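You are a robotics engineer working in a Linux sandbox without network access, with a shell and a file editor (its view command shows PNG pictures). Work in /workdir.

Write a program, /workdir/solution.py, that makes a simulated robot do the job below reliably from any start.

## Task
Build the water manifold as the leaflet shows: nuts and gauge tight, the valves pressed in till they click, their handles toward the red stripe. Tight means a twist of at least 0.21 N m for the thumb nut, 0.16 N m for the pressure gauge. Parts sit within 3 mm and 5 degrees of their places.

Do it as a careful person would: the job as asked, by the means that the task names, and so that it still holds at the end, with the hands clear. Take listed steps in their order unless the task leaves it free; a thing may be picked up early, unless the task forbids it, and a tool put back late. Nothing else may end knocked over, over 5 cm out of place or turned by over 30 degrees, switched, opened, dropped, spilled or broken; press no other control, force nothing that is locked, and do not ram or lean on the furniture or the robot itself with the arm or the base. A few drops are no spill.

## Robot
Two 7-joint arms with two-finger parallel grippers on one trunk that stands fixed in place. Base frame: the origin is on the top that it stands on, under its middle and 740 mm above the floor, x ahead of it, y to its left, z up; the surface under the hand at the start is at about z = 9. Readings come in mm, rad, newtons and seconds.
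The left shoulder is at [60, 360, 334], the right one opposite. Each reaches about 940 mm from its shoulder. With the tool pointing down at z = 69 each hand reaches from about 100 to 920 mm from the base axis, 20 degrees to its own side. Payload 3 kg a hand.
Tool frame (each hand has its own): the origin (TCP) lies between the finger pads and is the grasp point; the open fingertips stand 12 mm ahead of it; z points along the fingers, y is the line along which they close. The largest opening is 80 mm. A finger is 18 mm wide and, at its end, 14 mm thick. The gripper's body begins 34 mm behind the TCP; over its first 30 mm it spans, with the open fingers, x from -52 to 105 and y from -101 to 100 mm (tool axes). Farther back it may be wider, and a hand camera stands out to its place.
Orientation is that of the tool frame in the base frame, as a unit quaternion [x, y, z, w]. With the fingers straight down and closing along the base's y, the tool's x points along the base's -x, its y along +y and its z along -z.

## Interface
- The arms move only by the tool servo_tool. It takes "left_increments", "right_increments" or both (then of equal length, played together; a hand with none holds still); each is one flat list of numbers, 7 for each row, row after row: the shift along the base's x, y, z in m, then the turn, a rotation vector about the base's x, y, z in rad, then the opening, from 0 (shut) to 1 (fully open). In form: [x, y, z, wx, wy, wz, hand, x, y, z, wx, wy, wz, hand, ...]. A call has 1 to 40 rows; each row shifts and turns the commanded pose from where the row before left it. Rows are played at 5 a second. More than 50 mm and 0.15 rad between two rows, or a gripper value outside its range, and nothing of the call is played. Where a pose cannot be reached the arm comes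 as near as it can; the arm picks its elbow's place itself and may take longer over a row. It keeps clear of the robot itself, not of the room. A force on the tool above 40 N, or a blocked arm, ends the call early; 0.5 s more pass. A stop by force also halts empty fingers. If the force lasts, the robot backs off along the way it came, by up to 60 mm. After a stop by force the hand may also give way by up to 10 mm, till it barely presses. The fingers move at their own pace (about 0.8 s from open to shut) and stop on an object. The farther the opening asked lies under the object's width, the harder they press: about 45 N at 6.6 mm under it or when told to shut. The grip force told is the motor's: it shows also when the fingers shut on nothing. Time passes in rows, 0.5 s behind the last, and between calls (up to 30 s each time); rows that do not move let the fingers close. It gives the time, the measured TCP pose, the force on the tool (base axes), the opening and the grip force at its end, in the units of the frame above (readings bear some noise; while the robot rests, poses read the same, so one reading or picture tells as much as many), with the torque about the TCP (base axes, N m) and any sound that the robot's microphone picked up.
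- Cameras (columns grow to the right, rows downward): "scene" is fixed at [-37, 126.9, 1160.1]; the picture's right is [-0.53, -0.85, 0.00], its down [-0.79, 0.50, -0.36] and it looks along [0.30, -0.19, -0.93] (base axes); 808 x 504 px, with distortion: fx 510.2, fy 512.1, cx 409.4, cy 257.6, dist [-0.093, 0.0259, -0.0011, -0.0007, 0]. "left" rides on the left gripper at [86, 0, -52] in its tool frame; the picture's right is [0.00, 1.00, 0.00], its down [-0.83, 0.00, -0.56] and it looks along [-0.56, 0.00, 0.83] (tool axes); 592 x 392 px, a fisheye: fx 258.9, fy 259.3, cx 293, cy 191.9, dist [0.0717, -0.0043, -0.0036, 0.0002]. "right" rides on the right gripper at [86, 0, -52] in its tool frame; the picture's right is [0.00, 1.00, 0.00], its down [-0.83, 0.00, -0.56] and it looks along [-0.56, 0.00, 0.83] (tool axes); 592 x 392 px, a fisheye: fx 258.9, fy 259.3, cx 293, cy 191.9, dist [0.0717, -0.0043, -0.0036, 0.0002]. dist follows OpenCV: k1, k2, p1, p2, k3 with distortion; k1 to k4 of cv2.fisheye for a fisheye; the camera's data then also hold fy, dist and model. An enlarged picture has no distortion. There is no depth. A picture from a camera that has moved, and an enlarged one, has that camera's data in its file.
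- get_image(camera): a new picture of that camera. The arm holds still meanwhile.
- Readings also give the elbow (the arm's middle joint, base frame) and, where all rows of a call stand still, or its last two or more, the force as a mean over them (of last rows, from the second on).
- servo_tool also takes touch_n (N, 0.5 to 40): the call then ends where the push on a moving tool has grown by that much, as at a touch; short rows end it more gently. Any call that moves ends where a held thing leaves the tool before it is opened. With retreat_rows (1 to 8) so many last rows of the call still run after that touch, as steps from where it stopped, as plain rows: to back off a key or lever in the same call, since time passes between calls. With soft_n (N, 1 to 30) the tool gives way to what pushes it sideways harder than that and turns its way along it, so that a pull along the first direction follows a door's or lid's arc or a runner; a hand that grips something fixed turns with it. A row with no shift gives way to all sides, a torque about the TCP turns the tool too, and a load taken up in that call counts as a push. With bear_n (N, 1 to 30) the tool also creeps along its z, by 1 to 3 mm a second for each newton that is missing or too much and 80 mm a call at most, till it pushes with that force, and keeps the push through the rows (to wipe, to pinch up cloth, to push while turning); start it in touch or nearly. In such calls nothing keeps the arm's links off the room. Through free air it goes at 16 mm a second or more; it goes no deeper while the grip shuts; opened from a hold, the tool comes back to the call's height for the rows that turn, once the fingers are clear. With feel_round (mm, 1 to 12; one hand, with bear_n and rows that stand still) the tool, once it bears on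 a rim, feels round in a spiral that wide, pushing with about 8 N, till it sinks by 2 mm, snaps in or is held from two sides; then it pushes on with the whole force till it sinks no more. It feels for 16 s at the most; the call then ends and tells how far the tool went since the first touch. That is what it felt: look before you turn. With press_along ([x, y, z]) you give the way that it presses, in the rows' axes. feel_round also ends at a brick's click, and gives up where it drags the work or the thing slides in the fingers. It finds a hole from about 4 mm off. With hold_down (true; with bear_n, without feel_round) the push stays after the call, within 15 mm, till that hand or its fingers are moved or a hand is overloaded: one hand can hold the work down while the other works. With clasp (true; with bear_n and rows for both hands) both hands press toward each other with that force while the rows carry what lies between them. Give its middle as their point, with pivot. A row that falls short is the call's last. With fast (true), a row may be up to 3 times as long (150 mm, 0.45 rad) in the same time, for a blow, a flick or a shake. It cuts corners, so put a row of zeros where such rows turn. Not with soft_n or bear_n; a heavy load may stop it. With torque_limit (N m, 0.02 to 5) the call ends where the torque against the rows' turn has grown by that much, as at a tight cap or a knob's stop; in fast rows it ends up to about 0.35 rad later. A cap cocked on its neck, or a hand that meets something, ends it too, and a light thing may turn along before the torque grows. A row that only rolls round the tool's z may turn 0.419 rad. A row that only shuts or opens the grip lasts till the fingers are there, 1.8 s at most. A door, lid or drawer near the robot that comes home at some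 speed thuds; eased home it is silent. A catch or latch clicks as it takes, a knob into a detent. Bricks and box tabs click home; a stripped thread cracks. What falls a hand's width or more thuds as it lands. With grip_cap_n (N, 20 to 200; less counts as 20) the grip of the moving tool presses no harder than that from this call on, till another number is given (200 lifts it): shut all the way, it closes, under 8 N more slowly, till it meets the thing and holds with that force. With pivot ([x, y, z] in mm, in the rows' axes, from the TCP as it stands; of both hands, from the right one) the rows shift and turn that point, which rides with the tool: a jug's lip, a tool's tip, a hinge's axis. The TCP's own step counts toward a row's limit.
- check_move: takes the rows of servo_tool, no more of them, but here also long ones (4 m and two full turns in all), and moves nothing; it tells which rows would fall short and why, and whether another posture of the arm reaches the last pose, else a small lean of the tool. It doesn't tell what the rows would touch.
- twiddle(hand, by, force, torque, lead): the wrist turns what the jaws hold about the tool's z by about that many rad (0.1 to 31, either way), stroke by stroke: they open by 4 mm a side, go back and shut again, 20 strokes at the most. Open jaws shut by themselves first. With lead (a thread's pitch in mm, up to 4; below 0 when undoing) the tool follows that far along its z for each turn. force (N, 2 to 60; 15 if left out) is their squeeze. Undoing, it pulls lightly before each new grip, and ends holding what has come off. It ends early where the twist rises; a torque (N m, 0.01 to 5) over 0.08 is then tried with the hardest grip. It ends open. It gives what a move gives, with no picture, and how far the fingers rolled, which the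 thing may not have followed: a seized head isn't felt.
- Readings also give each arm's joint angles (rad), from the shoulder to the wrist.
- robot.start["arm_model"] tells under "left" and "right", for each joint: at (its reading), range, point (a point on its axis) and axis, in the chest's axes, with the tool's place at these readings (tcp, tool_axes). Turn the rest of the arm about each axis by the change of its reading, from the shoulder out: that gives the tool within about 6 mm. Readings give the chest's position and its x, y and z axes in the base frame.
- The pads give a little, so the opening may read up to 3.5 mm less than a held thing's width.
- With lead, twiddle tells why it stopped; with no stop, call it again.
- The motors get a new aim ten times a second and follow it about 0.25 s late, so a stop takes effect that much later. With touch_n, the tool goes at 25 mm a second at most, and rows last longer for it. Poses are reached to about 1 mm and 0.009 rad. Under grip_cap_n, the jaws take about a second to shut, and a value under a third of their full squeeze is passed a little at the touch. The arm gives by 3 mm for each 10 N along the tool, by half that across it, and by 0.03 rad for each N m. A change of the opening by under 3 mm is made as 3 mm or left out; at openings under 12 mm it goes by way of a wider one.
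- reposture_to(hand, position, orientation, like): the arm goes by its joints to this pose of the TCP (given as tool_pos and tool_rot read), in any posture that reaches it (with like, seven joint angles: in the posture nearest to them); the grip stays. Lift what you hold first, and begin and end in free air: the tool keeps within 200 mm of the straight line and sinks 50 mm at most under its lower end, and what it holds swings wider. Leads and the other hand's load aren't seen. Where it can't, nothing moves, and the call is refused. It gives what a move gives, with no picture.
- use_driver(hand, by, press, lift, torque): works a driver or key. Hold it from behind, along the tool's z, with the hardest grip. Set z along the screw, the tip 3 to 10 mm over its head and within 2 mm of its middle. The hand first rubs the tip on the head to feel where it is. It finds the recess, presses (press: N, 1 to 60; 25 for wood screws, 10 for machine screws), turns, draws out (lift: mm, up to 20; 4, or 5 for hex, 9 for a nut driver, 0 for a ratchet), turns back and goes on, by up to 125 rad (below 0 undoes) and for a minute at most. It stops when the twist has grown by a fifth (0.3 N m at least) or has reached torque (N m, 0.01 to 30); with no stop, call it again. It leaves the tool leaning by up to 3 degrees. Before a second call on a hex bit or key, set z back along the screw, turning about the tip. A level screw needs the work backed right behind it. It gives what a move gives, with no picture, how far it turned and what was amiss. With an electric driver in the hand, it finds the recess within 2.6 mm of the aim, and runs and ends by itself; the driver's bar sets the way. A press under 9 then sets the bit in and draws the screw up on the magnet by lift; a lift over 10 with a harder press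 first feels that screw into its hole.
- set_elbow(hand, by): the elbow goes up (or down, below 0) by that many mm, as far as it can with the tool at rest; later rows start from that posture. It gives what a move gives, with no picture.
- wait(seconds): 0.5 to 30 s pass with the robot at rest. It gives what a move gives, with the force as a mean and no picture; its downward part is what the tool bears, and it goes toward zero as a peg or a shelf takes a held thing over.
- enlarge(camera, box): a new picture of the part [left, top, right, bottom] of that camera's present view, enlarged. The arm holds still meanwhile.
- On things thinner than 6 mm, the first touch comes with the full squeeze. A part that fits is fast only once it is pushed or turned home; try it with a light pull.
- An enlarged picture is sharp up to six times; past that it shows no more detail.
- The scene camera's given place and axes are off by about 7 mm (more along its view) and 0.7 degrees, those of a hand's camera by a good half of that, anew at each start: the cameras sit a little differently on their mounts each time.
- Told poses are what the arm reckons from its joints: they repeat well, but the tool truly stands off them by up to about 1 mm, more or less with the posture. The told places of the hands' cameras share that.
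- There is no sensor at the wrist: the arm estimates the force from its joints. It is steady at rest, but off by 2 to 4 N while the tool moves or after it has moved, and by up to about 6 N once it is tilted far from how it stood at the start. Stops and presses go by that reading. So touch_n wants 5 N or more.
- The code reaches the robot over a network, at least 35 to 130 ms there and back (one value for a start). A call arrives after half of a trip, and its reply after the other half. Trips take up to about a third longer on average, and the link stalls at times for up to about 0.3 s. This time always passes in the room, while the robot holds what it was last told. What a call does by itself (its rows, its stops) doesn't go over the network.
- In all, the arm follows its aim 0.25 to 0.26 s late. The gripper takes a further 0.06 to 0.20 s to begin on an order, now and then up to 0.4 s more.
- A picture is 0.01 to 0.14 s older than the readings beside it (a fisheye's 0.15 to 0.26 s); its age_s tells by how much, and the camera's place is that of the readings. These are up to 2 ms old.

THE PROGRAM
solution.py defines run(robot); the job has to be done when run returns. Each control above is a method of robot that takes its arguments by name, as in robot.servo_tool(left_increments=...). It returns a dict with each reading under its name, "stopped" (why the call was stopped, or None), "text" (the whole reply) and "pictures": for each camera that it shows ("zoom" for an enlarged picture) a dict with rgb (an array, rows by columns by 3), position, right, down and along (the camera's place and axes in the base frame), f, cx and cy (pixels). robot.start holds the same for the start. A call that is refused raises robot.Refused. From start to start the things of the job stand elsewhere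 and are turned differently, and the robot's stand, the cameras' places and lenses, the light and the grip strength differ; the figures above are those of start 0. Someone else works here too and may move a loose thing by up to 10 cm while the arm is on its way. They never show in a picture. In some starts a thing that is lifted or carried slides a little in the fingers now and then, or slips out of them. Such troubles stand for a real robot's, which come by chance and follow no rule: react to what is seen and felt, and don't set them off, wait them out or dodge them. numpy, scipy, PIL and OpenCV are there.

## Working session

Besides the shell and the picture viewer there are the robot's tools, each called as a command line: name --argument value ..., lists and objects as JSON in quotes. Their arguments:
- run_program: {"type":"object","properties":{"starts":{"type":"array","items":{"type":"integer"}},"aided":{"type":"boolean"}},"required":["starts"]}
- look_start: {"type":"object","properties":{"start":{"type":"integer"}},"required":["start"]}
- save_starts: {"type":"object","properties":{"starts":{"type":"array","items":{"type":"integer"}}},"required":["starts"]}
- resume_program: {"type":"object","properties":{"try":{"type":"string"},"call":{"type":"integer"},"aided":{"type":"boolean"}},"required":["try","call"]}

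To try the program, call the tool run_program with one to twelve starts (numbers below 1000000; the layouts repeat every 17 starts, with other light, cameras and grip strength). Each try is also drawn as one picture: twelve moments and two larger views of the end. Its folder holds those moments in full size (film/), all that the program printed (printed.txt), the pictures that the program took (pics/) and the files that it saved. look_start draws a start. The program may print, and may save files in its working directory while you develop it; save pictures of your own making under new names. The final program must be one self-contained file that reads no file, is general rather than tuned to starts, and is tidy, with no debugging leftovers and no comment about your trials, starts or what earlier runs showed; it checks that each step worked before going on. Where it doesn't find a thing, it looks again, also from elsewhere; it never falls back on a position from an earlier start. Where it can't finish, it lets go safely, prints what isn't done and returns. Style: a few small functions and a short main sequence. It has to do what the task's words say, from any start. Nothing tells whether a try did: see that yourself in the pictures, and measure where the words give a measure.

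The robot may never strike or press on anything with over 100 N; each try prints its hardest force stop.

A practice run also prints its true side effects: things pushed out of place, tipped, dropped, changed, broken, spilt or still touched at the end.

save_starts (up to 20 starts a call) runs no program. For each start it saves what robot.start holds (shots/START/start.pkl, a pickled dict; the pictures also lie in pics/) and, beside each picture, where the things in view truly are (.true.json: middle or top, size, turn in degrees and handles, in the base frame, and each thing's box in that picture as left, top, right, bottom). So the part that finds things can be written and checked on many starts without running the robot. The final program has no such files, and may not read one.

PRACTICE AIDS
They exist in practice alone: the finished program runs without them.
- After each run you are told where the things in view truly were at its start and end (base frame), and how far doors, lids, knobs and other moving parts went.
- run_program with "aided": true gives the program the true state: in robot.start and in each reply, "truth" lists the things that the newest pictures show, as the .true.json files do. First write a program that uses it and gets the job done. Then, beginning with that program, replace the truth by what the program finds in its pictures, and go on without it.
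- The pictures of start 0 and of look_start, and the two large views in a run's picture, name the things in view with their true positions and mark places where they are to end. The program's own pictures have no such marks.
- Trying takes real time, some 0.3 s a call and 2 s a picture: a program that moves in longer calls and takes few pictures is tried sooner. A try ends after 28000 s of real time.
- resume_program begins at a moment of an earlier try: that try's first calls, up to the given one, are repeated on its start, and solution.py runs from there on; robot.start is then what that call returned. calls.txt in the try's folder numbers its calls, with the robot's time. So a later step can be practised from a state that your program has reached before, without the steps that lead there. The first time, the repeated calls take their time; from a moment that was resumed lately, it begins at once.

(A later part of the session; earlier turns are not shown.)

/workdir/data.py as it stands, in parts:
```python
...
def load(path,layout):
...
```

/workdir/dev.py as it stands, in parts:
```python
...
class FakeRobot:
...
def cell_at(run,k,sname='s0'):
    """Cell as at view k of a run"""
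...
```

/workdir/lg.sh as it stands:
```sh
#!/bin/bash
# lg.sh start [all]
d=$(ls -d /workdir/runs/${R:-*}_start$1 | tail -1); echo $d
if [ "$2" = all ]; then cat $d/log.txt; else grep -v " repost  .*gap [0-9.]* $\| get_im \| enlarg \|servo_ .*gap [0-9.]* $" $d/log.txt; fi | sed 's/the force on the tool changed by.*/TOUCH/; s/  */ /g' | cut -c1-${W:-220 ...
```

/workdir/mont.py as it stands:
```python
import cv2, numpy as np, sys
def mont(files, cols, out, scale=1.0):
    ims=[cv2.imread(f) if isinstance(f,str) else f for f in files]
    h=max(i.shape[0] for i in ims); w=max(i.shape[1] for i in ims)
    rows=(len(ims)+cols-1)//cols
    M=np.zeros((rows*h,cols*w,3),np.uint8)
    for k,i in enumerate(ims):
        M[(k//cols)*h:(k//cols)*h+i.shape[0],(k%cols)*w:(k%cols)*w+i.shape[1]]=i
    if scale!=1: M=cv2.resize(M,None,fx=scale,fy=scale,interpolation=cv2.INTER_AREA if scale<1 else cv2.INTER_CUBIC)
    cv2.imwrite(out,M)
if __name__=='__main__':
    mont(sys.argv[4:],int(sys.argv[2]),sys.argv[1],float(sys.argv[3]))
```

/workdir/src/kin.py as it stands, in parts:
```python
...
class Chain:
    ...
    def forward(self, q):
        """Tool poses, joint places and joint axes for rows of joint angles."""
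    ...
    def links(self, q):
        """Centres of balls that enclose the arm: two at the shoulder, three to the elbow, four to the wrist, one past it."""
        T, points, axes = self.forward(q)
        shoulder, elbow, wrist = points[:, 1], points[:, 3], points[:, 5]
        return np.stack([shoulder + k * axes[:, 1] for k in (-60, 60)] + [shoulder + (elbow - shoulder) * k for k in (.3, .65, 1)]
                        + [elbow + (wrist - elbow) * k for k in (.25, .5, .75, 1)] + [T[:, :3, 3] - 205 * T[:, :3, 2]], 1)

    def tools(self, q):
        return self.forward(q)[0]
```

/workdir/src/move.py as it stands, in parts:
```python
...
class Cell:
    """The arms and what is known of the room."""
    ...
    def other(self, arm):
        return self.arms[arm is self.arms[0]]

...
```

```bash
cd /workdir && export OMP_NUM_THREADS=1 OPENBLAS_NUM_THREADS=1; cat > a_.py <<'E'
from dev import *
def swings(run):
    out=[]
    with open(run+'/swings.pkl','rb') as f:
        while True:
            try: out.append(pickle.load(f))
            except EOFError: return out
tot=0
for s in (51,52,55,57,59,60,62,63,64,65,66,67):
    run=f'runs/027_start{s}'; sw=swings(run); tot+=len(sw)
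    for d in sw:
        if not d['ok']:
            cell=cell_at(run,20); a=cell.arms[d['arm']=='right']
            T0,T1=a.chain.tools(np.array([d['q0'],d['q1']]))
            print(s,d['n'],d['arm'][0],d['load'],d['q0'],d['q1'],T0[:3,3].round(),T1[:3,3].round())
print(tot)
E
python3 a_.py; grep -n "REFUSED\|stopped.*force on the tool \(exceed\|was\|rose\|went\)" runs/027_start*/log.txt | cut -c1-200 | head -40
```

```text
51 382 r None [ 0.67 -0.5  -0.9   2.36 -1.2   0.71 -0.71] [-0.02  0.1  -0.7   2.86 -2.83 -0.21 -2.29] [ 574. -550.  415.] [ 212. -461.   76.]
52 151 r red bar [ 0.99  0.84  0.37  1.19 -0.36  1.13 -3.04] [ 1.04  0.94  0.38  1.06 -0.33  1.2  -3.32] [322. 358. 208.] [295. 376. 186.]
52 150 r red bar [ 0.94  0.74  0.36  1.32 -0.39  1.07 -2.77] [ 1.04  0.94  0.38  1.06 -0.33  1.2  -3.32] [347. 336. 227.] [295. 376. 186.]
52 149 r red bar [ 0.88  0.53  0.3   1.57 -0.42  0.93 -2.24] [ 1.04  0.94  0.38  1.06 -0.33  1.2  -3.32] [394. 279. 262.] [295. 376. 186.]
52 148 r red bar [ 0.7   0.13  0.25  2.08 -0.53  0.68 -1.16] [ 1.04  0.94  0.38  1.06 -0.33  1.2  -3.32] [449. 126. 304.] [295. 376. 186.]
59 136 r None [ 0.74  0.47  0.19  1.77 -0.18  0.76 -0.28] [ 1.    0.54  0.3   1.8  -0.01  0.73 -1.02] [479. 182. 217.] [246. 286. 168.]
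59 647 r None [-0.17 -0.33  0.27  2.59  1.18  0.8  -0.57] [-0.83  0.22  0.55  2.86  2.72 -0.39  0.24] [ 515. -243.  309.] [ 173. -432.   78.]
59 650 r None [-0.73 -0.23  0.6   2.65  1.87  0.42 -0.17] [-0.92  0.24  0.67  2.87  2.63 -0.39  0.36] [ 522. -431.  238.] [ 172. -432.   74.]
59 749 r None [-0.09 -0.43  0.15  2.59  1.2   0.78  0.05] [-0.65  0.2   0.34  2.85  2.81 -0.38  0.12] [ 520. -256.  362.] [ 173. -432.   78.]
59 775 r None [-0.4  -0.67 -0.23  2.46 -0.96  0.74 -0.57] [-0.9   0.11 -0.24  2.92 -2.76 -0.42 -1.5 ] [ 396. -689.  522.] [ 156. -435.   96.]
59 777 r None [-0.18 -0.31 -0.15  2.73  1.5   0.11  0.69] [-0.12  0.09  0.09  2.96  2.7  -0.39  1.45] [ 459. -560.  262.] [ 159. -430.   96.]
59 826 r None [ 0.32 -0.39 -0.34  2.58 -1.2   0.77 -1.16] [ 0.33  0.3  -0.85  2.83 -2.82 -0.37 -0.73] [ 530. -433.  333.] [ 178. -432.   74.]
59 874 r None [-0.22 -0.48 -0.03  2.61 -1.16  0.8  -1.47] [-1.09  0.11 -0.03  2.91 -2.8  -0.41 -1.45] [ 479. -550.  379.] [ 156. -435.   96.]
60 173 l None [ 1.49 -0.36 -0.44  2.76 -1.61  0.58 -1.46] [ 1.09 -0.67 -0.11  2.86 -1.68  0.55 -1.33] [289. -12. 253.] [311.  30. 347.]
60 788 r red valve [ 0.83  0.7   0.41  1.46 -0.17  1.01 -3.15] [ 0.99  0.84  0.38  1.3  -0.31  1.06 -3.31] [340. 305. 200.] [288. 346. 157.]
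60 787 r red valve [ 0.71  0.55  0.4   1.6   0.01  0.97 -3.  ] [ 0.99  0.84  0.38  1.3  -0.31  1.06 -3.31] [385. 257. 239.] [288. 346. 157.]
60 786 r red valve [ 0.51  0.25  0.32  1.89  0.41  0.89 -2.72] [ 0.99  0.84  0.38  1.3  -0.31  1.06 -3.31] [463. 140. 304.] [288. 346. 157.]
60 790 r red valve [ 0.83  0.7   0.41  1.45 -0.17  1.02 -3.15] [ 0.9   0.88  0.51  1.3  -0.43  1.08 -3.26] [340. 305. 200.] [288. 346. 157.]
62 467 l blue valve [ 0.95  0.62  0.12  1.84 -0.12  0.7   0.71] [ 0.19  0.11  0.62  2.54  1.12  0.54 -1.86] [ 372. -203.   91.] [356.  -4. 147.]
62 569 r None [ 0.39 -0.28  0.46  2.08  0.18  1.62 -0.01] [ 0.12 -0.89  0.25  1.4   0.09  1.51  0.24] [305. -20. 417.] [ 174. -184.  944.]
62 778 r red valve [ 1.04  0.72  0.19  1.47  0.02  0.98 -1.65] [ 1.1   0.82  0.21  1.31 -0.16  1.04 -1.81] [306. 310. 160.] [294. 345. 159.]
62 777 r red valve [ 0.97  0.63  0.19  1.63  0.21  0.93 -1.48] [ 1.1   0.82  0.21  1.31 -0.16  1.04 -1.81] [316. 274. 162.] [294. 345. 159.]
62 776 r red valve [ 0.83  0.44  0.18  1.96  0.57  0.81 -1.15] [ 1.1   0.82  0.21  1.31 -0.16  1.04 -1.81] [343. 190. 165.] [294. 345. 159.]
62 775 r red valve [ 0.64  0.05  0.07  2.6   1.35  0.59 -0.52] [ 1.1   0.82  0.21  1.31 -0.16  1.04 -1.81] [371. -38. 144.] [294. 345. 159.]
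63 742 r None [ 1.24  1.3   0.18  0.46 -0.24  1.65 -3.39] [ 1.05  0.54 -0.62  1.71 -0.05  1.58 -1.98] [287. 357. 130.] [ 549. -142.  226.]
63 804 r red valve [1.05 0.6  0.15 1.63 0.01 0.93 1.13] [ 1.12  0.63  0.13  1.62 -0.09  0.9   1.28] [307. 278. 170.] [294. 290. 162.]
63 803 r red valve [1.   0.57 0.17 1.66 0.12 0.94 0.97] [ 1.12  0.63  0.13  1.62 -0.09  0.9   1.28] [318. 268. 181.] [294. 290. 162.]
63 802 r red valve [0.87 0.52 0.21 1.71 0.33 0.96 0.66] [ 1.12  0.63  0.13  1.62 -0.09  0.9   1.28] [340. 248. 205.] [294. 290. 162.]
63 801 r red valve [0.59 0.41 0.35 1.8  0.73 1.02 0.06] [ 1.12  0.63  0.13  1.62 -0.09  0.9   1.28] [384. 213. 267.] [294. 290. 162.]
63 837 r None [ 1.11  0.63  0.13  1.62 -0.1   0.9   1.29] [ 1.08  0.6   0.21  1.5  -0.18  1.12 -0.48] [296. 290. 161.] [288. 293. 216.]
67 612 l None [-0.15  0.   -0.87  1.8  -0.    1.34 -1.5 ] [-0.17  0.   -1.2   1.8   0.    1.34 -1.5 ] [353. 841. 437.] [170. 912. 436.]
67 612 l None [-0.15  0.   -0.87  1.8  -0.    1.34 -1.5 ] [ 0.    0.   -1.2   1.8   0.    1.34 -1.5 ] [353. 841. 437.] [264. 885. 436.]
67 614 l None [-0.19  0.02 -0.89  1.66  0.01  1.47 -1.51] [ 0.    0.   -1.2   1.8   0.    1.34  0.  ] [333. 853. 485.] [264. 885. 436.]
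2548
runs/027_start51/log.txt:430:REFUSED right reposture_to was refused: it found no way there; nothing moved
runs/027_start51/log.txt:666:REFUSED right reposture_to was refused: it found no way there; nothing moved
runs/027_start51/log.txt:669:REFUSED right reposture_to was refused: it found no way there; nothing moved
runs/027_start51/log.txt:673:REFUSED right reposture_to was refused: it found no way there; nothing moved
runs/027_start52/log.txt:161:REFUSED right reposture_to was refused: it found no way there; nothing moved
runs/027_start52/log.txt:163:REFUSED right reposture_to was refused: it found no way there; nothing moved
runs/027_start52/log.txt:165:REFUSED right reposture_to was refused: it found no way there; nothing moved
runs/027_start52/log.txt:167:REFUSED right reposture_to was refused: it found no way there; nothing moved
runs/027_start59/log.txt:145:REFUSED right reposture_to was refused: it found no way there; nothing moved
runs/027_start59/log.txt:727:REFUSED right reposture_to was refused: it found no way there; nothing moved
runs/027_start59/log.txt:731:REFUSED right reposture_to was refused: it found no way there; nothing moved
runs/027_start59/log.txt:841:REFUSED right reposture_to was refused: it found no way there; nothing moved
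runs/027_start59/log.txt:870:REFUSED right reposture_to was refused: it found no way there; nothing moved
runs/027_start59/log.txt:874:REFUSED right reposture_to was refused: it found no way there; nothing moved
runs/027_start59/log.txt:938:REFUSED right reposture_to was refused: it found no way there; nothing moved
runs/027_start59/log.txt:990:REFUSED right reposture_to was refused: it found no way there; nothing moved
runs/027_start60/log.txt:193:REFUSED left reposture_to was refused: it found no way there; nothing moved
runs/027_start60/log.txt:405:REFUSED left reposture_to was refused: it found no way there; nothing moved
runs/027_start60/log.txt:628:REFUSED right reposture_to was refused: it found no way there; nothing moved
runs/027_start60/log.txt:900:REFUSED right reposture_to was refused: it found no way there; nothing moved
runs/027_start60/log.txt:902:REFUSED right reposture_to was refused: it found no way there; nothing moved
runs/027_start60/log.txt:904:REFUSED right reposture_to was refused: it found no way there; nothing moved
runs/027_start60/log.txt:908:REFUSED right reposture_to was refused: it found no way there; nothing moved
runs/027_start62/log.txt:286:REFUSED left reposture_to was refused: it found no way there; nothing moved
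runs/027_start62/log.txt:715:REFUSED left reposture_to was refused: it found no way there; nothing moved
runs/027_start62/log.txt:777:REFUSED left reposture_to was refused: it found no way there; nothing moved
runs/027_start62/log.txt:857:REFUSED right reposture_to was refused: it found no way there; nothing moved
runs/027_start62/log.txt:859:REFUSED right reposture_to was refused: it found no way there; nothing moved
runs/027_start62/log.txt:861:REFUSED right reposture_to was refused: it found no way there; nothing moved
runs/027_start62/log.txt:863:REFUSED right reposture_to was refused: it found no way there; nothing moved
runs/027_start63/log.txt:261:REFUSED left reposture_to was refused: it found no way there; nothing moved
runs/027_start63/log.txt:578:REFUSED left reposture_to was refused: it found no way there; nothing moved
runs/027_start63/log.txt:723:REFUSED right reposture_to was refused: it found no way there; nothing moved
runs/027_start63/log.txt:917:REFUSED right reposture_to was refused: it found no way there; nothing moved
runs/027_start63/log.txt:919:REFUSED right reposture_to was refused: it found no way there; nothing moved
runs/027_start63/log.txt:921:REFUSED right reposture_to was refused: it found no way there; nothing moved
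runs/027_start63/log.txt:923:REFUSED right reposture_to was refused: it found no way there; nothing moved
runs/027_start64/log.txt:214:REFUSED left reposture_to was refused: it found no way there; nothing moved
runs/027_start64/log.txt:488:REFUSED left reposture_to was refused: it found no way there; nothing moved
runs/027_start66/log.txt:323:REFUSED right reposture_to was refused: it found no way there; nothing moved
```

```bash
cd /workdir && R=027 W=200 ./lg.sh 52 all | sed -n '/^13[0-9] /,/^15[5] /p' | head -50; grep -h "stopped" runs/027_start*/log.txt | sed 's/.*stopped/stopped/; s/[0-9.]\+/N/g' | cut -c1-110 | sort | uniq -c
```

```text
130 250s/411 R servo_ d=[0. 0. 0.] [ 453.1 -291. 397.9] F [0.6 0.6 2.2] gap 41.0 
131 254s/418 L repost [260.4 14.3 372.4] F [-1.8 0.8 -1.3] gap 29.3 
132 256s/419 L repost [285.4 -44.3 342.5] F [-0.8 2. -0.9] gap 29.3 
133 259s/422 L repost [404.6 -57.7 179.5] F [-0.3 1.6 -1.2] gap 29.3 
134 261s/424 R repost [ 400.9 -132.4 242.5] F [ 0.3 -0.1 0.2] gap 41.0 
136 262s/426 R enlarg {'box': [235, 0, 347, 332]} [ 401.1 -133.2 242.6] F [-0.4 0.9 0.2] gap 41.0 32
138 263s/428 L get_im [404.7 -57.9 179.3] F [-0.4 2.3 -1.6] gap 29.3 33
 # hold red bar [ 0.16 -0.43 0.87] [ 0.04 -0.2 -0.14] q 0.85 ERR [-0.2 0.5 -0.8] tilt 22/22
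 # taker sees [ 0.04 0.27 -0.08] [-0.1 -0.02 -0. ] q 0.89 ERR [-0.2 0.1 -0.8] tilt 22/22
139 265s/431 R servo_ {'touch_n': 8} d=[ 11.6 -11.91 -37.45] [ 413. -144.3 204.6] F [-1.1 0.7 1.9] gap 41.0 
140 267s/432 R servo_ {'touch_n': 8} d=[ 4.88 -6.1 -18.13] [ 418. -149.9 186.9] F [-0.6 0.5 1.4] gap 41.0 
141 268s/434 R servo_ d=[0. 0. 0.] [ 418. -150. 186.8] F [-1.3 0.3 1.7] gap 30.0 
142 270s/435 L servo_ d=[0. 0. 0.] [404.7 -57.8 179.3] F [-0.4 2.6 0.2] gap 41.2 
143 271s/437 L servo_ d=[-13.64 54.08 22.11] [391. -3.6 201.9] F [0.3 1.6 0.6] gap 41.2 
145 272s/439 R get_im [ 417.9 -150.3 186.9] F [-1.5 0.8 2.6] gap 30.0 34
 # hold red bar [ 0.3 0.12 -0.04] [0. 0.15 0.1 ] q 0.87 ERR [-0.4 -0.3 -0.4] tilt 22/22
146 276s/443 L repost [615.7 377.6 333.3] F [-0.8 1.9 1.1] gap 41.2 
147 278s/446 L repost [263.9 883.6 437. ] F [1.4 0. 0.3] gap 41.2 
148 283s/453 R repost [449.1 126. 303.5] F [-2.3 1.3 1.4] gap 30.0 
REFUSED right reposture_to was refused: it found no way there; nothing moved
149 285s/456 R repost [392.7 279.1 261.6] F [-0.8 1.3 -0.4] gap 30.0 
REFUSED right reposture_to was refused: it found no way there; nothing moved
150 286s/458 R repost [346.8 336.8 227.1] F [-1. -0.3 -2. ] gap 30.0 
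REFUSED right reposture_to was refused: it found no way there; nothing moved
151 288s/459 R repost [322.1 358.4 206.9] F [-1.5 1.2 0.3] gap 30.0 
REFUSED right reposture_to was refused: it found no way there; nothing moved
 # TROUBLE reposture_to was refused: it found no way there; nothing moved
152 289s/461 R servo_ d=[0. 0. 0.] [322.1 358.5 207.3] F [0.2 0.8 0.7] gap 30.0 
153 296s/470 R servo_ {'touch_n': 6} d=[ 0. 0. -181.88] [321.9 358.1 89.8] F [ 0.4 -0.4 0.2] gap 30.0 stopped in row 28 (right hand): TOUCH
154 298s/471 R servo_ d=[0. 0. 0.] [321.7 358.4 89.7] F [0.4 0.6 1.3] gap 42.0 
155 300s/473 R servo_ d=[-3.74 -1.62 59.86] [318. 356.9 149.7] F [0.7 1.2 1.1] gap 42.0 
      3 stopped (left hand): the arm was blocked (arm near the other arm); the commanded pose is now the measured one
      1 stopped (left hand): the held thing left the tool; the commanded pose is now the measured one
      1 stopped (right hand): the arm was blocked (forearm on something outside); the commanded pose is now the measur
      1 stopped (right hand): the force on the tool passed its limit at N N (the readings are from after the stop); th
     28 stopped in row N (left hand): it sank and bears again, or is held from two sides; the commanded pose is now th
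      1 stopped in row N (left hand): the arm was blocked (arm near the other arm); the commanded pose is now the meas
    118 stopped in row N (left hand): the force on the tool changed by as much as was asked; the commanded pose now li
      1 stopped in row N (left hand): the force on the tool passed its limit at N N (the readings are from after the s
      1 stopped in row N (left hand): the held thing left the tool; the commanded pose is now the measured one
      3 stopped in row N (left hand): the torque grew by the amount asked; the commanded pose is now the measured one
     22 stopped in row N (right hand): it sank and bears again, or is held from two sides; the commanded pose is now t
    156 stopped in row N (right hand): the force on the tool changed by as much as was asked; the commanded pose now l
      1 stopped in row N (right hand): the held thing left the tool; the commanded pose is now the measured one
      8 stopped in row N (right hand): the torque grew by the amount asked; the commanded pose is now the measured one
      1 stopped: the force on the tool passed its limit at N N (the readings are from after the stop); the commanded p
     34 stopped: the twist at the wrist rose to the torque asked for
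```

```bash
cd /workdir && for s in 60 62 63 67; do echo == $s; grep -n -B3 -A2 "blocked\|passed its limit\|left the tool" runs/027_start$s/log.txt | sed 's/the commanded pose.*//; s/  */ /g' | cut -c1-230; done; grep -l "blocked\|passed its limit\|left the tool" runs/027_start*/log.txt
```

```text
== 60
478- # left [-0.5 1.21 3.64]
479-421 1063s/1307 R twiddl {'by': 16.388723985570877, 'lead': 1.35, 'torque': 0.33} [340. 175.1 77.9] F [ 0.9 0.6 -1.1] gap 47.8 fingers rolled: 15.708 | strokes: 6
480- # left [-0.7 1.41 -0.76]
481:422 1095s/1346 R twiddl {'by': 8.0, 'lead': 1.35, 'torque': 0.33} [340.3 175.6 77.6] F [-1.2 -2. 1.4] gap 31.3 stopped: the force on the tool passed its limit at 40 N (the readings are from after the stop); 
482- # left [-0.4 1.91 -1.06]
483-423 1108s/1365 R twiddl {'by': 8.0, 'lead': 1.35, 'torque': 0.33} [340.6 175.5 77.3] F [ 1.3 0.1 -0.1] gap 48.6 fingers rolled: 0.035 | strokes: 2 | stopped: the twist at the wrist rose to the torque asked for
== 62
126-121 212s/335 L get_im [294.7 288.9 96. ] F [1.1 0. 0.2] gap 29.2 30
127- # hold red bar [ 0.1 -0.05 -0.02] [ 0.01 -0.18 -0.02] q 0.81 ERR [-0.3 -0.1 0. ] tilt 0/1
128- # aim [-0.8 -0.77 -0.04] q 0.42
129:122 214s/336 L servo_ {'touch_n': 8} d=[-0.42 -0.75 -7.36] [295.1 288.3 89. ] F [-0.3 -1.2 2.1] gap 0.0 stopped in row 2 (left hand): the held thing left the tool; 
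130-123 215s/338 L servo_ {'touch_n': 6} d=[ -0.82 -0.15 -24.36] [295.2 288.2 86.9] F [ 0.5 -0.6 2.4] gap 0.0 stopped in row 3 (left hand): the force on the tool changed by as much as was asked; 
131- # left [ 0.92 0.05 19.26]
132:124 224s/349 L servo_ {'bear_n': 8, 'feel_round': 3, 'press_along': [0, 0, -1]} d=[0. 0. 0.] [293.1 291.8 86.9] F [-0.9 -0.8 1.4] gap 0.0 the left tool went since the first touch: [-2.2, 3.7, 0.0] | stopped in row 3 (left hand
133- # left after feeling [-1.18 3.65 19.26]
134-125 230s/354 L servo_ {'touch_n': 15} d=[ 0. 0. 139.72] [292.5 291.6 226.7] F [-0.1 -2. -0.1] gap 0.0 
--
389-348 949s/1106 R servo_ {'touch_n': 8} d=[ -0.13 -0.47 -20.29] [ 571.6 -104.4 30.1] F [0.7 0.8 1.1] gap 61.8 
390-349 950s/1108 R servo_ d=[0. 0. 0.] [ 571.7 -105.2 29.8] F [-0.1 1.2 2.6] gap 49.6 
391-350 952s/1109 R servo_ {'touch_n': 15} d=[ 0. 0. 15.] [ 571.6 -105.5 45.3] F [ 0.4 0.5 -1. ] gap 49.6 
392:351 953s/1111 R servo_ {'touch_n': 20} d=[ 0.07 0.04 58.26] [ 571.6 -105.4 76.1] F [1.2 0.2 0. ] gap 14.1 stopped in row 5 (right hand): the held thing left the tool; 
393- # TROUBLE the gauge has slipped out
394-353 955s/1112 R servo_ d=[0. 0. 0.] [ 572. -105.2 75.9] F [1.5 0.8 0.5] gap 0.0 
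--
521- # meet 35 [ 6. 0. 44.] [ 0. -0.26 -0.97] [[ -0.22 -0.52 -0.83]
522- [355.65 -4.1 147.44]]
523-467 1227s/1404 R servo_ d=[0. 0. 0.] [ 623.4 -348.1 436. ] F [-0.6 0.9 1.1] gap 47.0 
524:468 1231s/1409 L repost [355.4 -12.3 148.4] F [-1. 0.8 0.1] gap 0.0 heard: thud | stopped (left hand): the held thing left the tool; 
525-469 1234s/1410 L servo_ {'touch_n': 12} d=[ 0. 0. 50.] [355.5 -12.3 198.1] F [-1.2 1.7 -2. ] gap 0.0 
526- # meet 35 [ 6. 1.04 47.86] [ 0. -0.26 -0.97] [[ 0.16 -0.64 -0.76]
--
622-566 1386s/1578 R repost [ 522.6 -149.9 161.3] F [-0.2 2.1 1.4] gap 26.6 
623-568 1387s/1580 R get_im [ 521.8 -148.9 160.7] F [0.1 3. 2.2] gap 26.6 117
624-569 1389s/1582 R repost [305.3 -19.8 417.1] F [0. 1.2 0.4] gap 26.6 
625:570 1392s/1583 R repost [ 195.6 -157.8 919.4] F [1.7 0.9 1.4] gap 26.6 the right forearm leant on something, up to 41 N | hardest press of base, trunk or arm so far: 36 N | stopped (right hand): the arm was blocked (forearm on
626-571 1395s/1585 R servo_ {'touch_n': 12} d=[ 0. 0. 50.] [ 195. -158.1 968.7] F [0.2 1.1 1.5] gap 26.6 hardest press of base, trunk or arm so far: 36 N
627-572 1397s/1587 R repost [ 302.6 -317.4 622.5] F [0.4 1. 2.2] gap 26.6 hardest press of base, trunk or arm so far: 36 N
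== 63
850-739 1733s/2139 R servo_ d=[0. 0. 0.] [288.9 346.1 101.7] F [-0.2 0.1 0.6] gap 42.5 
851-740 1735s/2140 R servo_ d=[-0.41 15.81 57.88] [287.2 356.7 129.7] F [-0.5 0.1 -0.2] gap 42.5 
852-742 1736s/2142 R get_im [287.3 356.6 129.9] F [-0.6 0. -0.1] gap 42.5 152
853:743 1738s/2145 R repost [322.3 324.8 138.8] F [ 16.8 -14.4 0. ] gap 45.9 stopped (right hand): the force on the tool passed its limit at 59 N (the readings are from after the stop); 
854-744 1741s/2148 R servo_ {'touch_n': 12} d=[ 0. 0. 50.] [312.1 329. 187.1] F [ 0.2 -0.7 0.3] gap 42.2 
855-745 1744s/2151 R repost [515. 162.2 391.8] F [ 0.2 1.1 -0.9] gap 42.2 
--
960- # TROUBLE the red valve did not sit in its place
961-836 1907s/2327 R get_im [295.7 289.7 160.9] F [ 3.1 0.5 -0.5] gap 30.3 167
962-837 1908s/2328 L repost [263.8 884.8 435.9] F [-1.7 -0.5 0.2] gap 26.6 
963:838 1910s/2329 R repost [294.8 290.2 164.1] F [ 1.2 0.4 -0.9] gap 30.3 the right forearm leant on something, up to 5 N | stopped (left hand): the arm was blocked (arm near the other arm); 
964-839 1912s/2331 R servo_ {'touch_n': 12} d=[ 0. 0. 50.] [295. 289.5 213.9] F [-0.4 1.3 -0.8] gap 30.3 
965-840 1914s/2332 L repost [240.6 891.2 418.8] F [-1.7 -0.6 0.3] gap 26.6 
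== 67
691-610 1525s/1856 R servo_ d=[-1.08 0.24 59.99] [294.6 302.4 161.6] F [ 0.5 -1.1 -1. ] gap 30.5 
692-612 1526s/1858 R get_im [294.5 302.6 161.5] F [ 0.6 -1. -0.8] gap 30.5 124
693-REFUSED left reposture_to was refused: it found no way there; nothing moved
694:613 1527s/1859 L repost [333.4 853.1 436.4] F [-0.2 -2.4 0.4] gap 26.8 stopped (left hand): the arm was blocked (arm near the other arm); 
695-614 1531s/1862 L servo_ {'touch_n': 12} d=[ 0. 0. 50.] [334.2 852.9 485.7] F [-1.6 -1.1 0.8] gap 26.8 
696:615 1532s/1864 L repost [322.1 859.3 477.4] F [ 0.3 -0.3 -1. ] gap 26.8 stopped (left hand): the arm was blocked (arm near the other arm); 
697:616 1534s/1864 L servo_ {'touch_n': 12} d=[ 0. 0. 50.] [322.4 859. 479.5] F [ 0. -0.8 0.5] gap 26.8 stopped in row 2 (left hand): the arm was blocked (arm near the other arm); 
698-617 1536s/1866 R repost [344.9 351.9 191.1] F [-0.1 0.7 -1.3] gap 30.5 
699-618 1538s/1867 R repost [288.7 308.2 218.3] F [ 0.8 -1.8 0.3] gap 30.5 
runs/027_start60/log.txt
runs/027_start62/log.txt
runs/027_start63/log.txt
runs/027_start67/log.txt
```

```bash
cd /workdir && export OMP_NUM_THREADS=1 OPENBLAS_NUM_THREADS=1; cat > a_.py <<'E'
from dev import *
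def swings(run):
    out=[]
    if not os.path.exists(run+'/swings.pkl'): return out
    with open(run+'/swings.pkl','rb') as f:
        while True:
            try: out.append(pickle.load(f))
            except EOFError: return out
rows=[]
for run in sorted(glob.glob('runs/02[4-7]_start*')):
    if not os.path.exists(run+'/s0.pkl'): continue
    S=pickle.load(open(run+'/s0.pkl','rb')); cell=Cell(FakeRobot(S['start']))
    for d in swings(run):
        a=cell.arms[d['arm']=='right']; o=cell.other(a)
        if 'q1' not in d: continue
        A=a.chain.links(d['q1'][None])[0]; B=o.chain.links(d['oq'][None])[0]
        D=norm(A[:,None]-B[None],axis=2)
        T=a.chain.tools(d['q1'][None])[0]
        if D.min()<255 and norm(T[:3,3]-o.chain.tools(d['oq'][None])[0][:3,3])>300:
            i,j=np.unravel_index(D[:9,:9].argmin(),(9,9))
            _,P,_=a.chain.forward(d['q1'][None]); _,Po,_=o.chain.forward(d['oq'][None])
            rows.append((D[:9,:9].min(),i,j,D[9].min(),D[9].argmin(),d['ok'],d['load'],run[5:8]+run[14:],d['arm'][0],T[:3,3].round(),d['oq'][:4].round(1),norm(P[0,5]-Po[0,1]).round(),norm(P[0,6]-Po[0,1]).round()))
rows.sort(key=lambda r:min(r[0],r[3]))
print(len(rows))
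seen=set()
for r in rows:
    key=(r[7],tuple(r[9]),r[5])
    if key in seen: continue
    seen.add(key)
    if len(seen)<70 or not r[5]: print('%.0f'%r[0],r[1],r[2],'| %.0f'%r[3],r[4],'OK ' if r[5] else 'BAD',*r[6:])
E
python3 a_.py
```

```text
560
206 8 1 | 156 1 OK  None 02751 l [ 196. -226.  165.] [ 0.2 -0.  -1.1  1.8] 245.0 196.0
242 8 1 | 160 1 OK  None 02751 l [ 178. -196.   78.] [ 0.2  0.  -1.1  1.8] 288.0 253.0
233 8 0 | 160 0 OK  None 02764 r [147. 178.  96.] [ 0.2  0.  -1.2  1.8] 284.0 244.0
230 8 0 | 163 0 OK  None 02647 r [208. 173. 210.] [ 0.5 -0.9 -0.   2.4] 258.0 205.0
202 8 1 | 166 1 OK  None 02766 l [ 302. -294.  167.] [-0.   0.  -0.6  1.8] 238.0 229.0
239 8 0 | 168 0 OK  red valve 02650 r [275. 260. 152.] [ 0.  -0.5 -0.   2.4] 282.0 235.0
211 8 0 | 170 0 OK  None 02763 r [339. 289. 210.] [-1.1 -0.5  0.   2.4] 267.0 254.0
229 8 1 | 171 1 OK  None 02759 l [ 109. -138.  191.] [ 0.5 -0.5  0.   2.4] 259.0 208.0
248 8 0 | 171 0 OK  None 02764 r [109. 180.  76.] [ 0.7 -0.  -1.1  1.8] 278.0 244.0
206 8 1 | 172 1 OK  None 02751 l [ 182. -233.  165.] [ 0.2 -0.  -1.1  1.8] 246.0 195.0
233 8 0 | 173 0 OK  None 02647 r [203. 172. 199.] [ 0.5 -0.9 -0.   2.4] 259.0 210.0
221 8 2 | 173 2 OK  None 02767 r [298. 244. 277.] [ 0.  -0.  -1.1  1.8] 256.0 222.0
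210 8 3 | 173 3 OK  red valve 02760 r [252. 368. 298.] [ 0.2  0.  -1.1  1.8] 259.0 203.0
253 8 0 | 173 0 OK  None 02764 r [200. 160. 210.] [ 0.6 -0.  -0.6  1.8] 284.0 217.0
212 8 1 | 178 1 OK  None 02766 l [ 302. -242.  182.] [-0.  -0.  -0.6  1.8] 250.0 240.0
229 8 0 | 180 0 OK  None 02642 l [ 240. -308.   76.] [ 0.7 -0.8 -0.   2. ] 221.0 245.0
214 8 1 | 180 1 OK  None 02759 l [ 154. -186.  160.] [-0.2  0.  -0.6  1.8] 270.0 224.0
247 8 0 | 181 0 OK  None 02757 l [ 217. -261.   76.] [ 0.9  0.  -1.1  1.8] 241.0 244.0
264 8 1 | 183 1 OK  None 0240 l [ 178. -196.   78.] [ 0.7 -0.8 -0.   2. ] 288.0 253.0
243 8 0 | 184 0 OK  None 02647 r [217. 144. 171.] [ 0.5 -0.9 -0.   2.4] 269.0 241.0
222 8 1 | 185 1 OK  None 02639 l [ 201. -246.   97.] [ 0.5 -0.8 -0.   2. ] 242.0 227.0
222 8 1 | 185 1 OK  None 0245 l [ 201. -247.   97.] [ 0.5 -0.8 -0.   2. ] 241.0 227.0
267 8 0 | 186 0 OK  None 02764 l [ 171. -212.   76.] [ 1.2 -0.8  0.   2. ] 263.0 243.0
269 8 0 | 188 0 OK  None 02647 l [ 171. -211.   76.] [ 1.2 -0.8  0.   2. ] 264.0 244.0
277 8 1 | 189 1 OK  None 02646 l [ 169. -170.  160.] [ 0.7 -0.5  0.   2.4] 308.0 232.0
263 8 1 | 189 1 OK  None 02767 l [ 144. -168.   76.] [ 0.5 -0.5 -0.   2.4] 298.0 262.0
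216 8 1 | 190 0 OK  None 02759 l [ 240. -307.   80.] [ 0.5  0.  -1.   1.8] 220.0 242.0
267 8 1 | 192 1 OK  None 02650 l [ 122. -182.   76.] [ 1.  -0.8  0.   2. ] 279.0 246.0
267 8 2 | 192 2 OK  None 02639 l [ 249. -164.  210.] [-1.6 -0.5  0.   2.4] 299.0 243.0
276 8 1 | 193 1 OK  None 02766 l [ 253. -128.  210.] [-1.1 -0.5  0.   2.4] 321.0 269.0
234 8 1 | 194 1 OK  None 02639 l [ 302. -304.  183.] [ 0.2 -0.9 -0.   2.4] 261.0 230.0
240 8 0 | 194 1 OK  None 0240 r [202. 193. 240.] [ 0.7 -0.8  0.   2. ] 247.0 190.0
209 8 1 | 195 1 OK  None 02759 r [226. 339.  79.] [ 0.5 -0.9  0.   2.4] 208.0 246.0
273 8 0 | 195 0 OK  red bar 0240 r [139.  99. 159.] [-1.2 -0.5 -0.   2.4] 307.0 266.0
276 8 0 | 195 0 OK  blue bar 02642 r [221. 154. 161.] [ 0.2 -0.9  0.   2.4] 324.0 260.0
207 8 1 | 196 0 OK  None 02765 l [ 256. -362.   75.] [ 0.3  0.  -1.1  1.8] 207.0 252.0
211 8 1 | 196 1 OK  None 02642 r [226. 337.  76.] [ 0.5 -0.8  0.   2. ] 209.0 248.0
277 8 0 | 198 0 OK  None 02637 r [291. 162. 210.] [-1.2 -0.5  0.   2.4] 319.0 272.0
263 8 0 | 198 0 OK  None 02647 r [147. 178.  96.] [ 0.9 -0.9  0.   2.4] 281.0 244.0
284 8 1 | 199 1 OK  None 02644 l [  70. -127.   90.] [ 0.9 -0.8 -0.   2. ] 308.0 268.0
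237 8 0 | 199 1 OK  None 0243 r [277. 232. 194.] [ 0.5 -0.8 -0.   2. ] 237.0 229.0
240 8 0 | 199 0 OK  None 02645 r [219. 159. 191.] [ 0.2 -0.5 -0.   2.4] 277.0 240.0
262 8 1 | 200 1 OK  None 02646 l [  91. -150.  145.] [ 0.7 -0.5  0.   2.4] 296.0 234.0
217 8 1 | 201 1 OK  None 02751 l [ 228. -286.  142.] [-0.3 -0.9 -0.   2.4] 274.0 236.0
201 7 0 | 232 2 OK  red valve 02763 r [294. 402. 159.] [-0.1 -0.  -1.   1.8] 219.0 250.0
201 7 1 | 212 0 OK  None 02751 l [ 222. -370.   74.] [ 0.2 -0.5  0.   2.4] 204.0 248.0
276 8 3 | 202 0 OK  None 02641 r [252. 120. 211.] [-1.1 -0.9  0.   2.4] 330.0 276.0
269 8 1 | 202 1 OK  None 02412 l [205. -85. 148.] [ 0.4 -0.5 -0.   2.4] 310.0 290.0
290 8 1 | 203 1 OK  None 02646 l [ 198. -154.  145.] [ 0.7 -0.5  0.   2.4] 317.0 255.0
203 8 0 | 223 0 BAD red valve 02762 r [294. 345. 159.] [-0.3  0.  -0.9  1.8] 239.0 247.0
252 8 1 | 203 0 OK  None 02641 l [ 250. -281.   76.] [ 0.7 -0.8 -0.   2. ] 248.0 259.0
212 8 0 | 203 0 BAD None 02759 r [246. 286. 168.] [-0.2 -0.  -1.2  1.8] 260.0 226.0
254 8 1 | 203 1 OK  None 02643 r [340. 297. 210.] [ 0.7 -0.8 -0.   2. ] 252.0 252.0
225 8 3 | 203 3 OK  red valve 02763 r [212. 343. 329.] [ 0.1  0.  -1.1  1.8] 301.0 207.0
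204 7 0 | 229 2 OK  red valve 02763 r [289. 346. 159.] [-0.  -0.  -1.   1.8] 218.0 242.0
211 8 0 | 205 1 OK  None 02642 r [226. 338.  76.] [ 0.3 -0.9  0.   2.4] 205.0 248.0
226 8 0 | 206 0 OK  None 0241 r [319. 208. 191.] [-0.3 -0.5 -0.   2.4] 274.0 272.0
277 8 1 | 206 1 OK  None 02650 l [ 152. -162.  165.] [ 1.  -0.8  0.   2. ] 287.0 222.0
234 8 0 | 206 1 BAD red bar 0249 r [323. 343. 170.] [ 0.4 -0.9 -0.   2.4] 240.0 243.0
248 8 0 | 206 0 OK  None 02647 r [157. 215. 173.] [ 0.9 -0.9  0.   2.4] 258.0 193.0
207 7 0 | 234 2 OK  red valve 02762 r [295. 402. 159.] [ 0.  -0.  -1.1  1.8] 221.0 251.0
207 1 8 | 368 7 OK  None 02759 r [ 313. -268.  498.] [1.  0.8 0.3 1.5] 774.0 726.0
208 8 0 | 222 0 BAD red valve 02760 r [288. 346. 157.] [-0.3  0.  -0.9  1.8] 240.0 242.0
287 8 1 | 208 1 OK  None 02412 l [192. -76. 148.] [ 0.5 -0.5  0.   2.4] 326.0 293.0
208 1 7 | 359 9 OK  None 02751 r [ 313. -452.  498.] [1.1 1.  0.2 0.9] 882.0 890.0
293 8 0 | 208 0 OK  None 02643 r [160. 131.  91.] [-1.1 -0.5  0.   2.4] 333.0 288.0
209 8 0 | 229 2 BAD red bar 02752 r [295. 376. 186.] [-0.3 -0.  -0.9  1.8] 238.0 240.0
209 0 8 | 360 7 OK  None 02759 l [313. 268. 498.] [1.1 0.9 0.3 1.2] 774.0 726.0
290 8 0 | 209 0 OK  None 02760 r [202.  50. 182.] [-0.3  0.  -0.7  1.8] 348.0 310.0
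215 8 0 | 217 0 BAD red valve 02763 r [294. 290. 162.] [-0.4  0.  -0.8  1.8] 263.0 256.0
216 0 8 | 678 9 BAD None 02767 l [170. 912. 436.] [1.1 0.7 0.1 1.6] 1229.0 1293.0
219 8 0 | 218 0 BAD None 02763 r [288. 293. 216.] [-0.4 -0.  -0.8  1.8] 262.0 234.0
270 8 1 | 221 1 BAD red bar 0241 l [ 220. -177.  105.] [ 0.3 -0.5  0.   2.4] 307.0 275.0
226 0 8 | 643 9 BAD None 02767 l [264. 885. 436.] [1.1 0.7 0.1 1.6] 1216.0 1278.0
270 8 0 | 240 0 BAD nut 0243 r [291. 196. 126.] [-0.2 -0.5 -0.   2.4] 320.0 301.0
```

```bash
cd /workdir && export OMP_NUM_THREADS=1 OPENBLAS_NUM_THREADS=1; cat >> dev.py <<'E'
def swings(run):
    out=[]
    if not os.path.exists(run+'/swings.pkl'): return out
    with open(run+'/swings.pkl','rb') as f:
        while True:
            try: out.append(pickle.load(f))
            except EOFError: return out
E
cat > a_.py <<'E'
from dev import *
for s,lo,hi in ((52,144,152),(63,790,842),(60,780,830)):
    for d in swings(f'runs/027_start{s}'):
        if lo<=d['n']<=hi and d['ok']: print(s,d['n'],d['arm'][0],'asked',d['q1'][:4],'got',d['q2'][:4],'other',d['oq'][:4])
# highest link / tool over all swings
hs=[]
for run in sorted(glob.glob('runs/02[6-7]_start*')):
    S=pickle.load(open(run+'/s0.pkl','rb')); cell=Cell(FakeRobot(S['start']))
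    for d in swings(run):
        a=cell.arms[d['arm']=='right']; L=a.chain.links(d['q1'][None])[0]
        hs.append((L[:,2].max(),L[:,0].min(),a.chain.tools(d['q1'][None])[0][2,3],d['n']))
hs=np.array(hs); print(len(hs),np.percentile(hs[:,0],[50,90,99,99.5,99.9,100]),np.percentile(hs[:,1],[0,.1,1,10]),np.percentile(hs[:,2],[50,90,99,99.5,99.9,100]))
print(np.percentile(hs[hs[:,3]<60,0],[50,90,100]))
E
python3 a_.py
```

```text
52 145 l asked [ 0.35 -0.   -0.62  2.22] got [ 0.19 -0.01 -0.45  2.22] other [ 0.34 -0.15  0.28  2.68]
52 146 l asked [ 0.   0.  -1.2  1.8] got [-0.33 -0.01 -0.87  1.8 ] other [ 0.34 -0.15  0.28  2.68]
52 147 r asked [0.77 0.13 0.18 2.08] got [0.7  0.13 0.25 2.08] other [-0.33 -0.01 -0.87  1.8 ]
52 148 r asked [0.87 0.53 0.31 1.57] got [0.88 0.53 0.3  1.57] other [-0.33 -0.   -0.87  1.8 ]
52 149 r asked [0.96 0.73 0.34 1.32] got [0.94 0.74 0.36 1.32] other [-0.33 -0.   -0.87  1.8 ]
52 150 r asked [0.99 0.84 0.37 1.19] got [0.99 0.84 0.37 1.19] other [-0.33 -0.   -0.87  1.8 ]
63 798 l asked [ 0.02 -0.04 -0.6   2.25] got [-0.04 -0.04 -0.55  2.25] other [0.28 0.48 0.44 2.27]
63 799 l asked [ 0.   0.  -1.2  1.8] got [-0.36  0.   -0.83  1.8 ] other [0.28 0.48 0.44 2.27]
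63 800 r asked [0.6  0.41 0.34 1.8 ] got [0.59 0.41 0.35 1.8 ] other [-0.36  0.   -0.83  1.8 ]
63 801 r asked [0.85 0.52 0.24 1.71] got [0.87 0.52 0.21 1.71] other [-0.36  0.   -0.83  1.8 ]
63 802 r asked [0.99 0.57 0.17 1.66] got [1.   0.57 0.17 1.66] other [-0.36  0.   -0.83  1.8 ]
63 803 r asked [1.06 0.6  0.15 1.64] got [1.05 0.6  0.15 1.63] other [-0.36  0.   -0.83  1.8 ]
63 805 l asked [ 0.   0.  -1.2  1.8] got [-0.37  0.   -0.83  1.8 ] other [1.05 0.6  0.16 1.63]
63 806 r asked [1.03 0.64 0.23 1.62] got [1.03 0.64 0.24 1.62] other [-0.37  0.   -0.83  1.8 ]
63 819 l asked [-0.17  0.   -1.2   1.8 ] got [-0.46  0.   -0.92  1.8 ] other [1.03 0.63 0.23 1.61]
63 820 r asked [0.87 0.46 0.07 1.31] got [0.86 0.46 0.08 1.31] other [-0.46  0.   -0.92  1.8 ]
63 821 r asked [1.08 0.61 0.21 1.49] got [1.04 0.61 0.25 1.49] other [-0.46  0.   -0.92  1.8 ]
63 825 l asked [ 0.17  0.   -1.2   1.8 ] got [-0.3  -0.   -0.73  1.8 ] other [1.04 0.61 0.25 1.5 ]
63 826 r asked [0.89 0.26 0.14 1.61] got [0.86 0.26 0.17 1.61] other [-0.3  -0.   -0.73  1.8 ]
63 827 r asked [1.03 0.64 0.23 1.62] got [1.   0.64 0.27 1.61] other [-0.3   0.   -0.73  1.8 ]
63 836 l asked [ 0.   0.  -1.2  1.8] got [-0.39 -0.   -0.81  1.8 ] other [1.11 0.63 0.13 1.62]
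63 839 l asked [-0.2  -0.03 -1.01  1.87] got [-0.4  -0.02 -0.81  1.87] other [1.09 0.56 0.16 1.59]
63 840 l asked [-0.24 -0.09 -1.04  1.81] got [-0.25 -0.09 -1.03  1.81] other [1.09 0.56 0.16 1.59]
63 841 l asked [-0.21 -0.69 -0.55  2.41] got [-0.2  -0.69 -0.55  2.41] other [1.09 0.56 0.16 1.59]
63 842 l asked [ 0.  -0.8  0.   2. ] got [ 0.01 -0.8  -0.    2.  ] other [1.09 0.56 0.16 1.59]
60 783 l asked [ 0.25  0.13 -0.6   2.03] got [ 0.21  0.13 -0.56  2.03] other [ 0.2  -0.19  0.14  2.78]
60 784 l asked [ 0.   0.  -1.2  1.8] got [-0.25  0.   -0.95  1.8 ] other [ 0.2  -0.19  0.14  2.78]
60 785 r asked [0.56 0.24 0.27 1.89] got [0.51 0.25 0.32 1.89] other [-0.25  0.   -0.95  1.8 ]
60 786 r asked [0.75 0.55 0.35 1.6 ] got [0.71 0.55 0.4  1.6 ] other [-0.25  0.   -0.95  1.8 ]
60 787 r asked [0.85 0.7  0.39 1.45] got [0.83 0.7  0.41 1.46] other [-0.25  0.   -0.95  1.8 ]
60 789 l asked [ 0.   0.  -1.2  1.8] got [-0.25  0.   -0.95  1.8 ] other [0.83 0.7  0.41 1.45]
60 791 r asked [0.53 0.74 0.33 1.52] got [0.52 0.74 0.35 1.52] other [-0.25  0.   -0.95  1.8 ]
60 792 r asked [0.7  0.82 0.24 1.47] got [0.71 0.81 0.21 1.47] other [-0.25  0.   -0.95  1.8 ]
60 796 r asked [ 0.52 -0.5   0.    2.4 ] got [ 0.52 -0.5   0.01  2.4 ] other [-0.26  0.   -0.95  1.8 ]
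60 797 l asked [ 0.23  0.21 -0.35  1.94] got [ 0.24  0.21 -0.36  1.94] other [ 0.52 -0.5   0.01  2.4 ]
60 798 l asked [ 0.47  0.32 -0.06  2.01] got [ 0.48  0.32 -0.08  2.01] other [ 0.52 -0.5   0.01  2.4 ]
60 801 l asked [ 0.35  0.   -1.2   1.8 ] got [ 0.2   0.01 -1.06  1.79] other [ 0.52 -0.5   0.01  2.4 ]
60 802 r asked [0.74 0.5  0.11 1.82] got [0.71 0.5  0.14 1.81] other [ 0.2   0.01 -1.06  1.79]
60 806 r asked [0.82 0.8  0.07 1.47] got [0.8  0.8  0.1  1.47] other [ 0.21  0.   -1.06  1.8 ]
60 816 r asked [1.1  0.62 0.28 1.32] got [1.11 0.62 0.27 1.32] other [ 0.21  0.   -1.06  1.8 ]
60 817 r asked [1.11 0.82 0.19 1.3 ] got [1.09 0.82 0.22 1.3 ] other [ 0.2   0.   -1.06  1.8 ]
5361 [ 648.71  660.08  829.46  829.49  860.67 1038.02] [-230.6  -192.53 -136.02  -31.17] [236.76 436.16 622.48 622.54 709.14 944.13]
[650.76 660.44 899.75]
```

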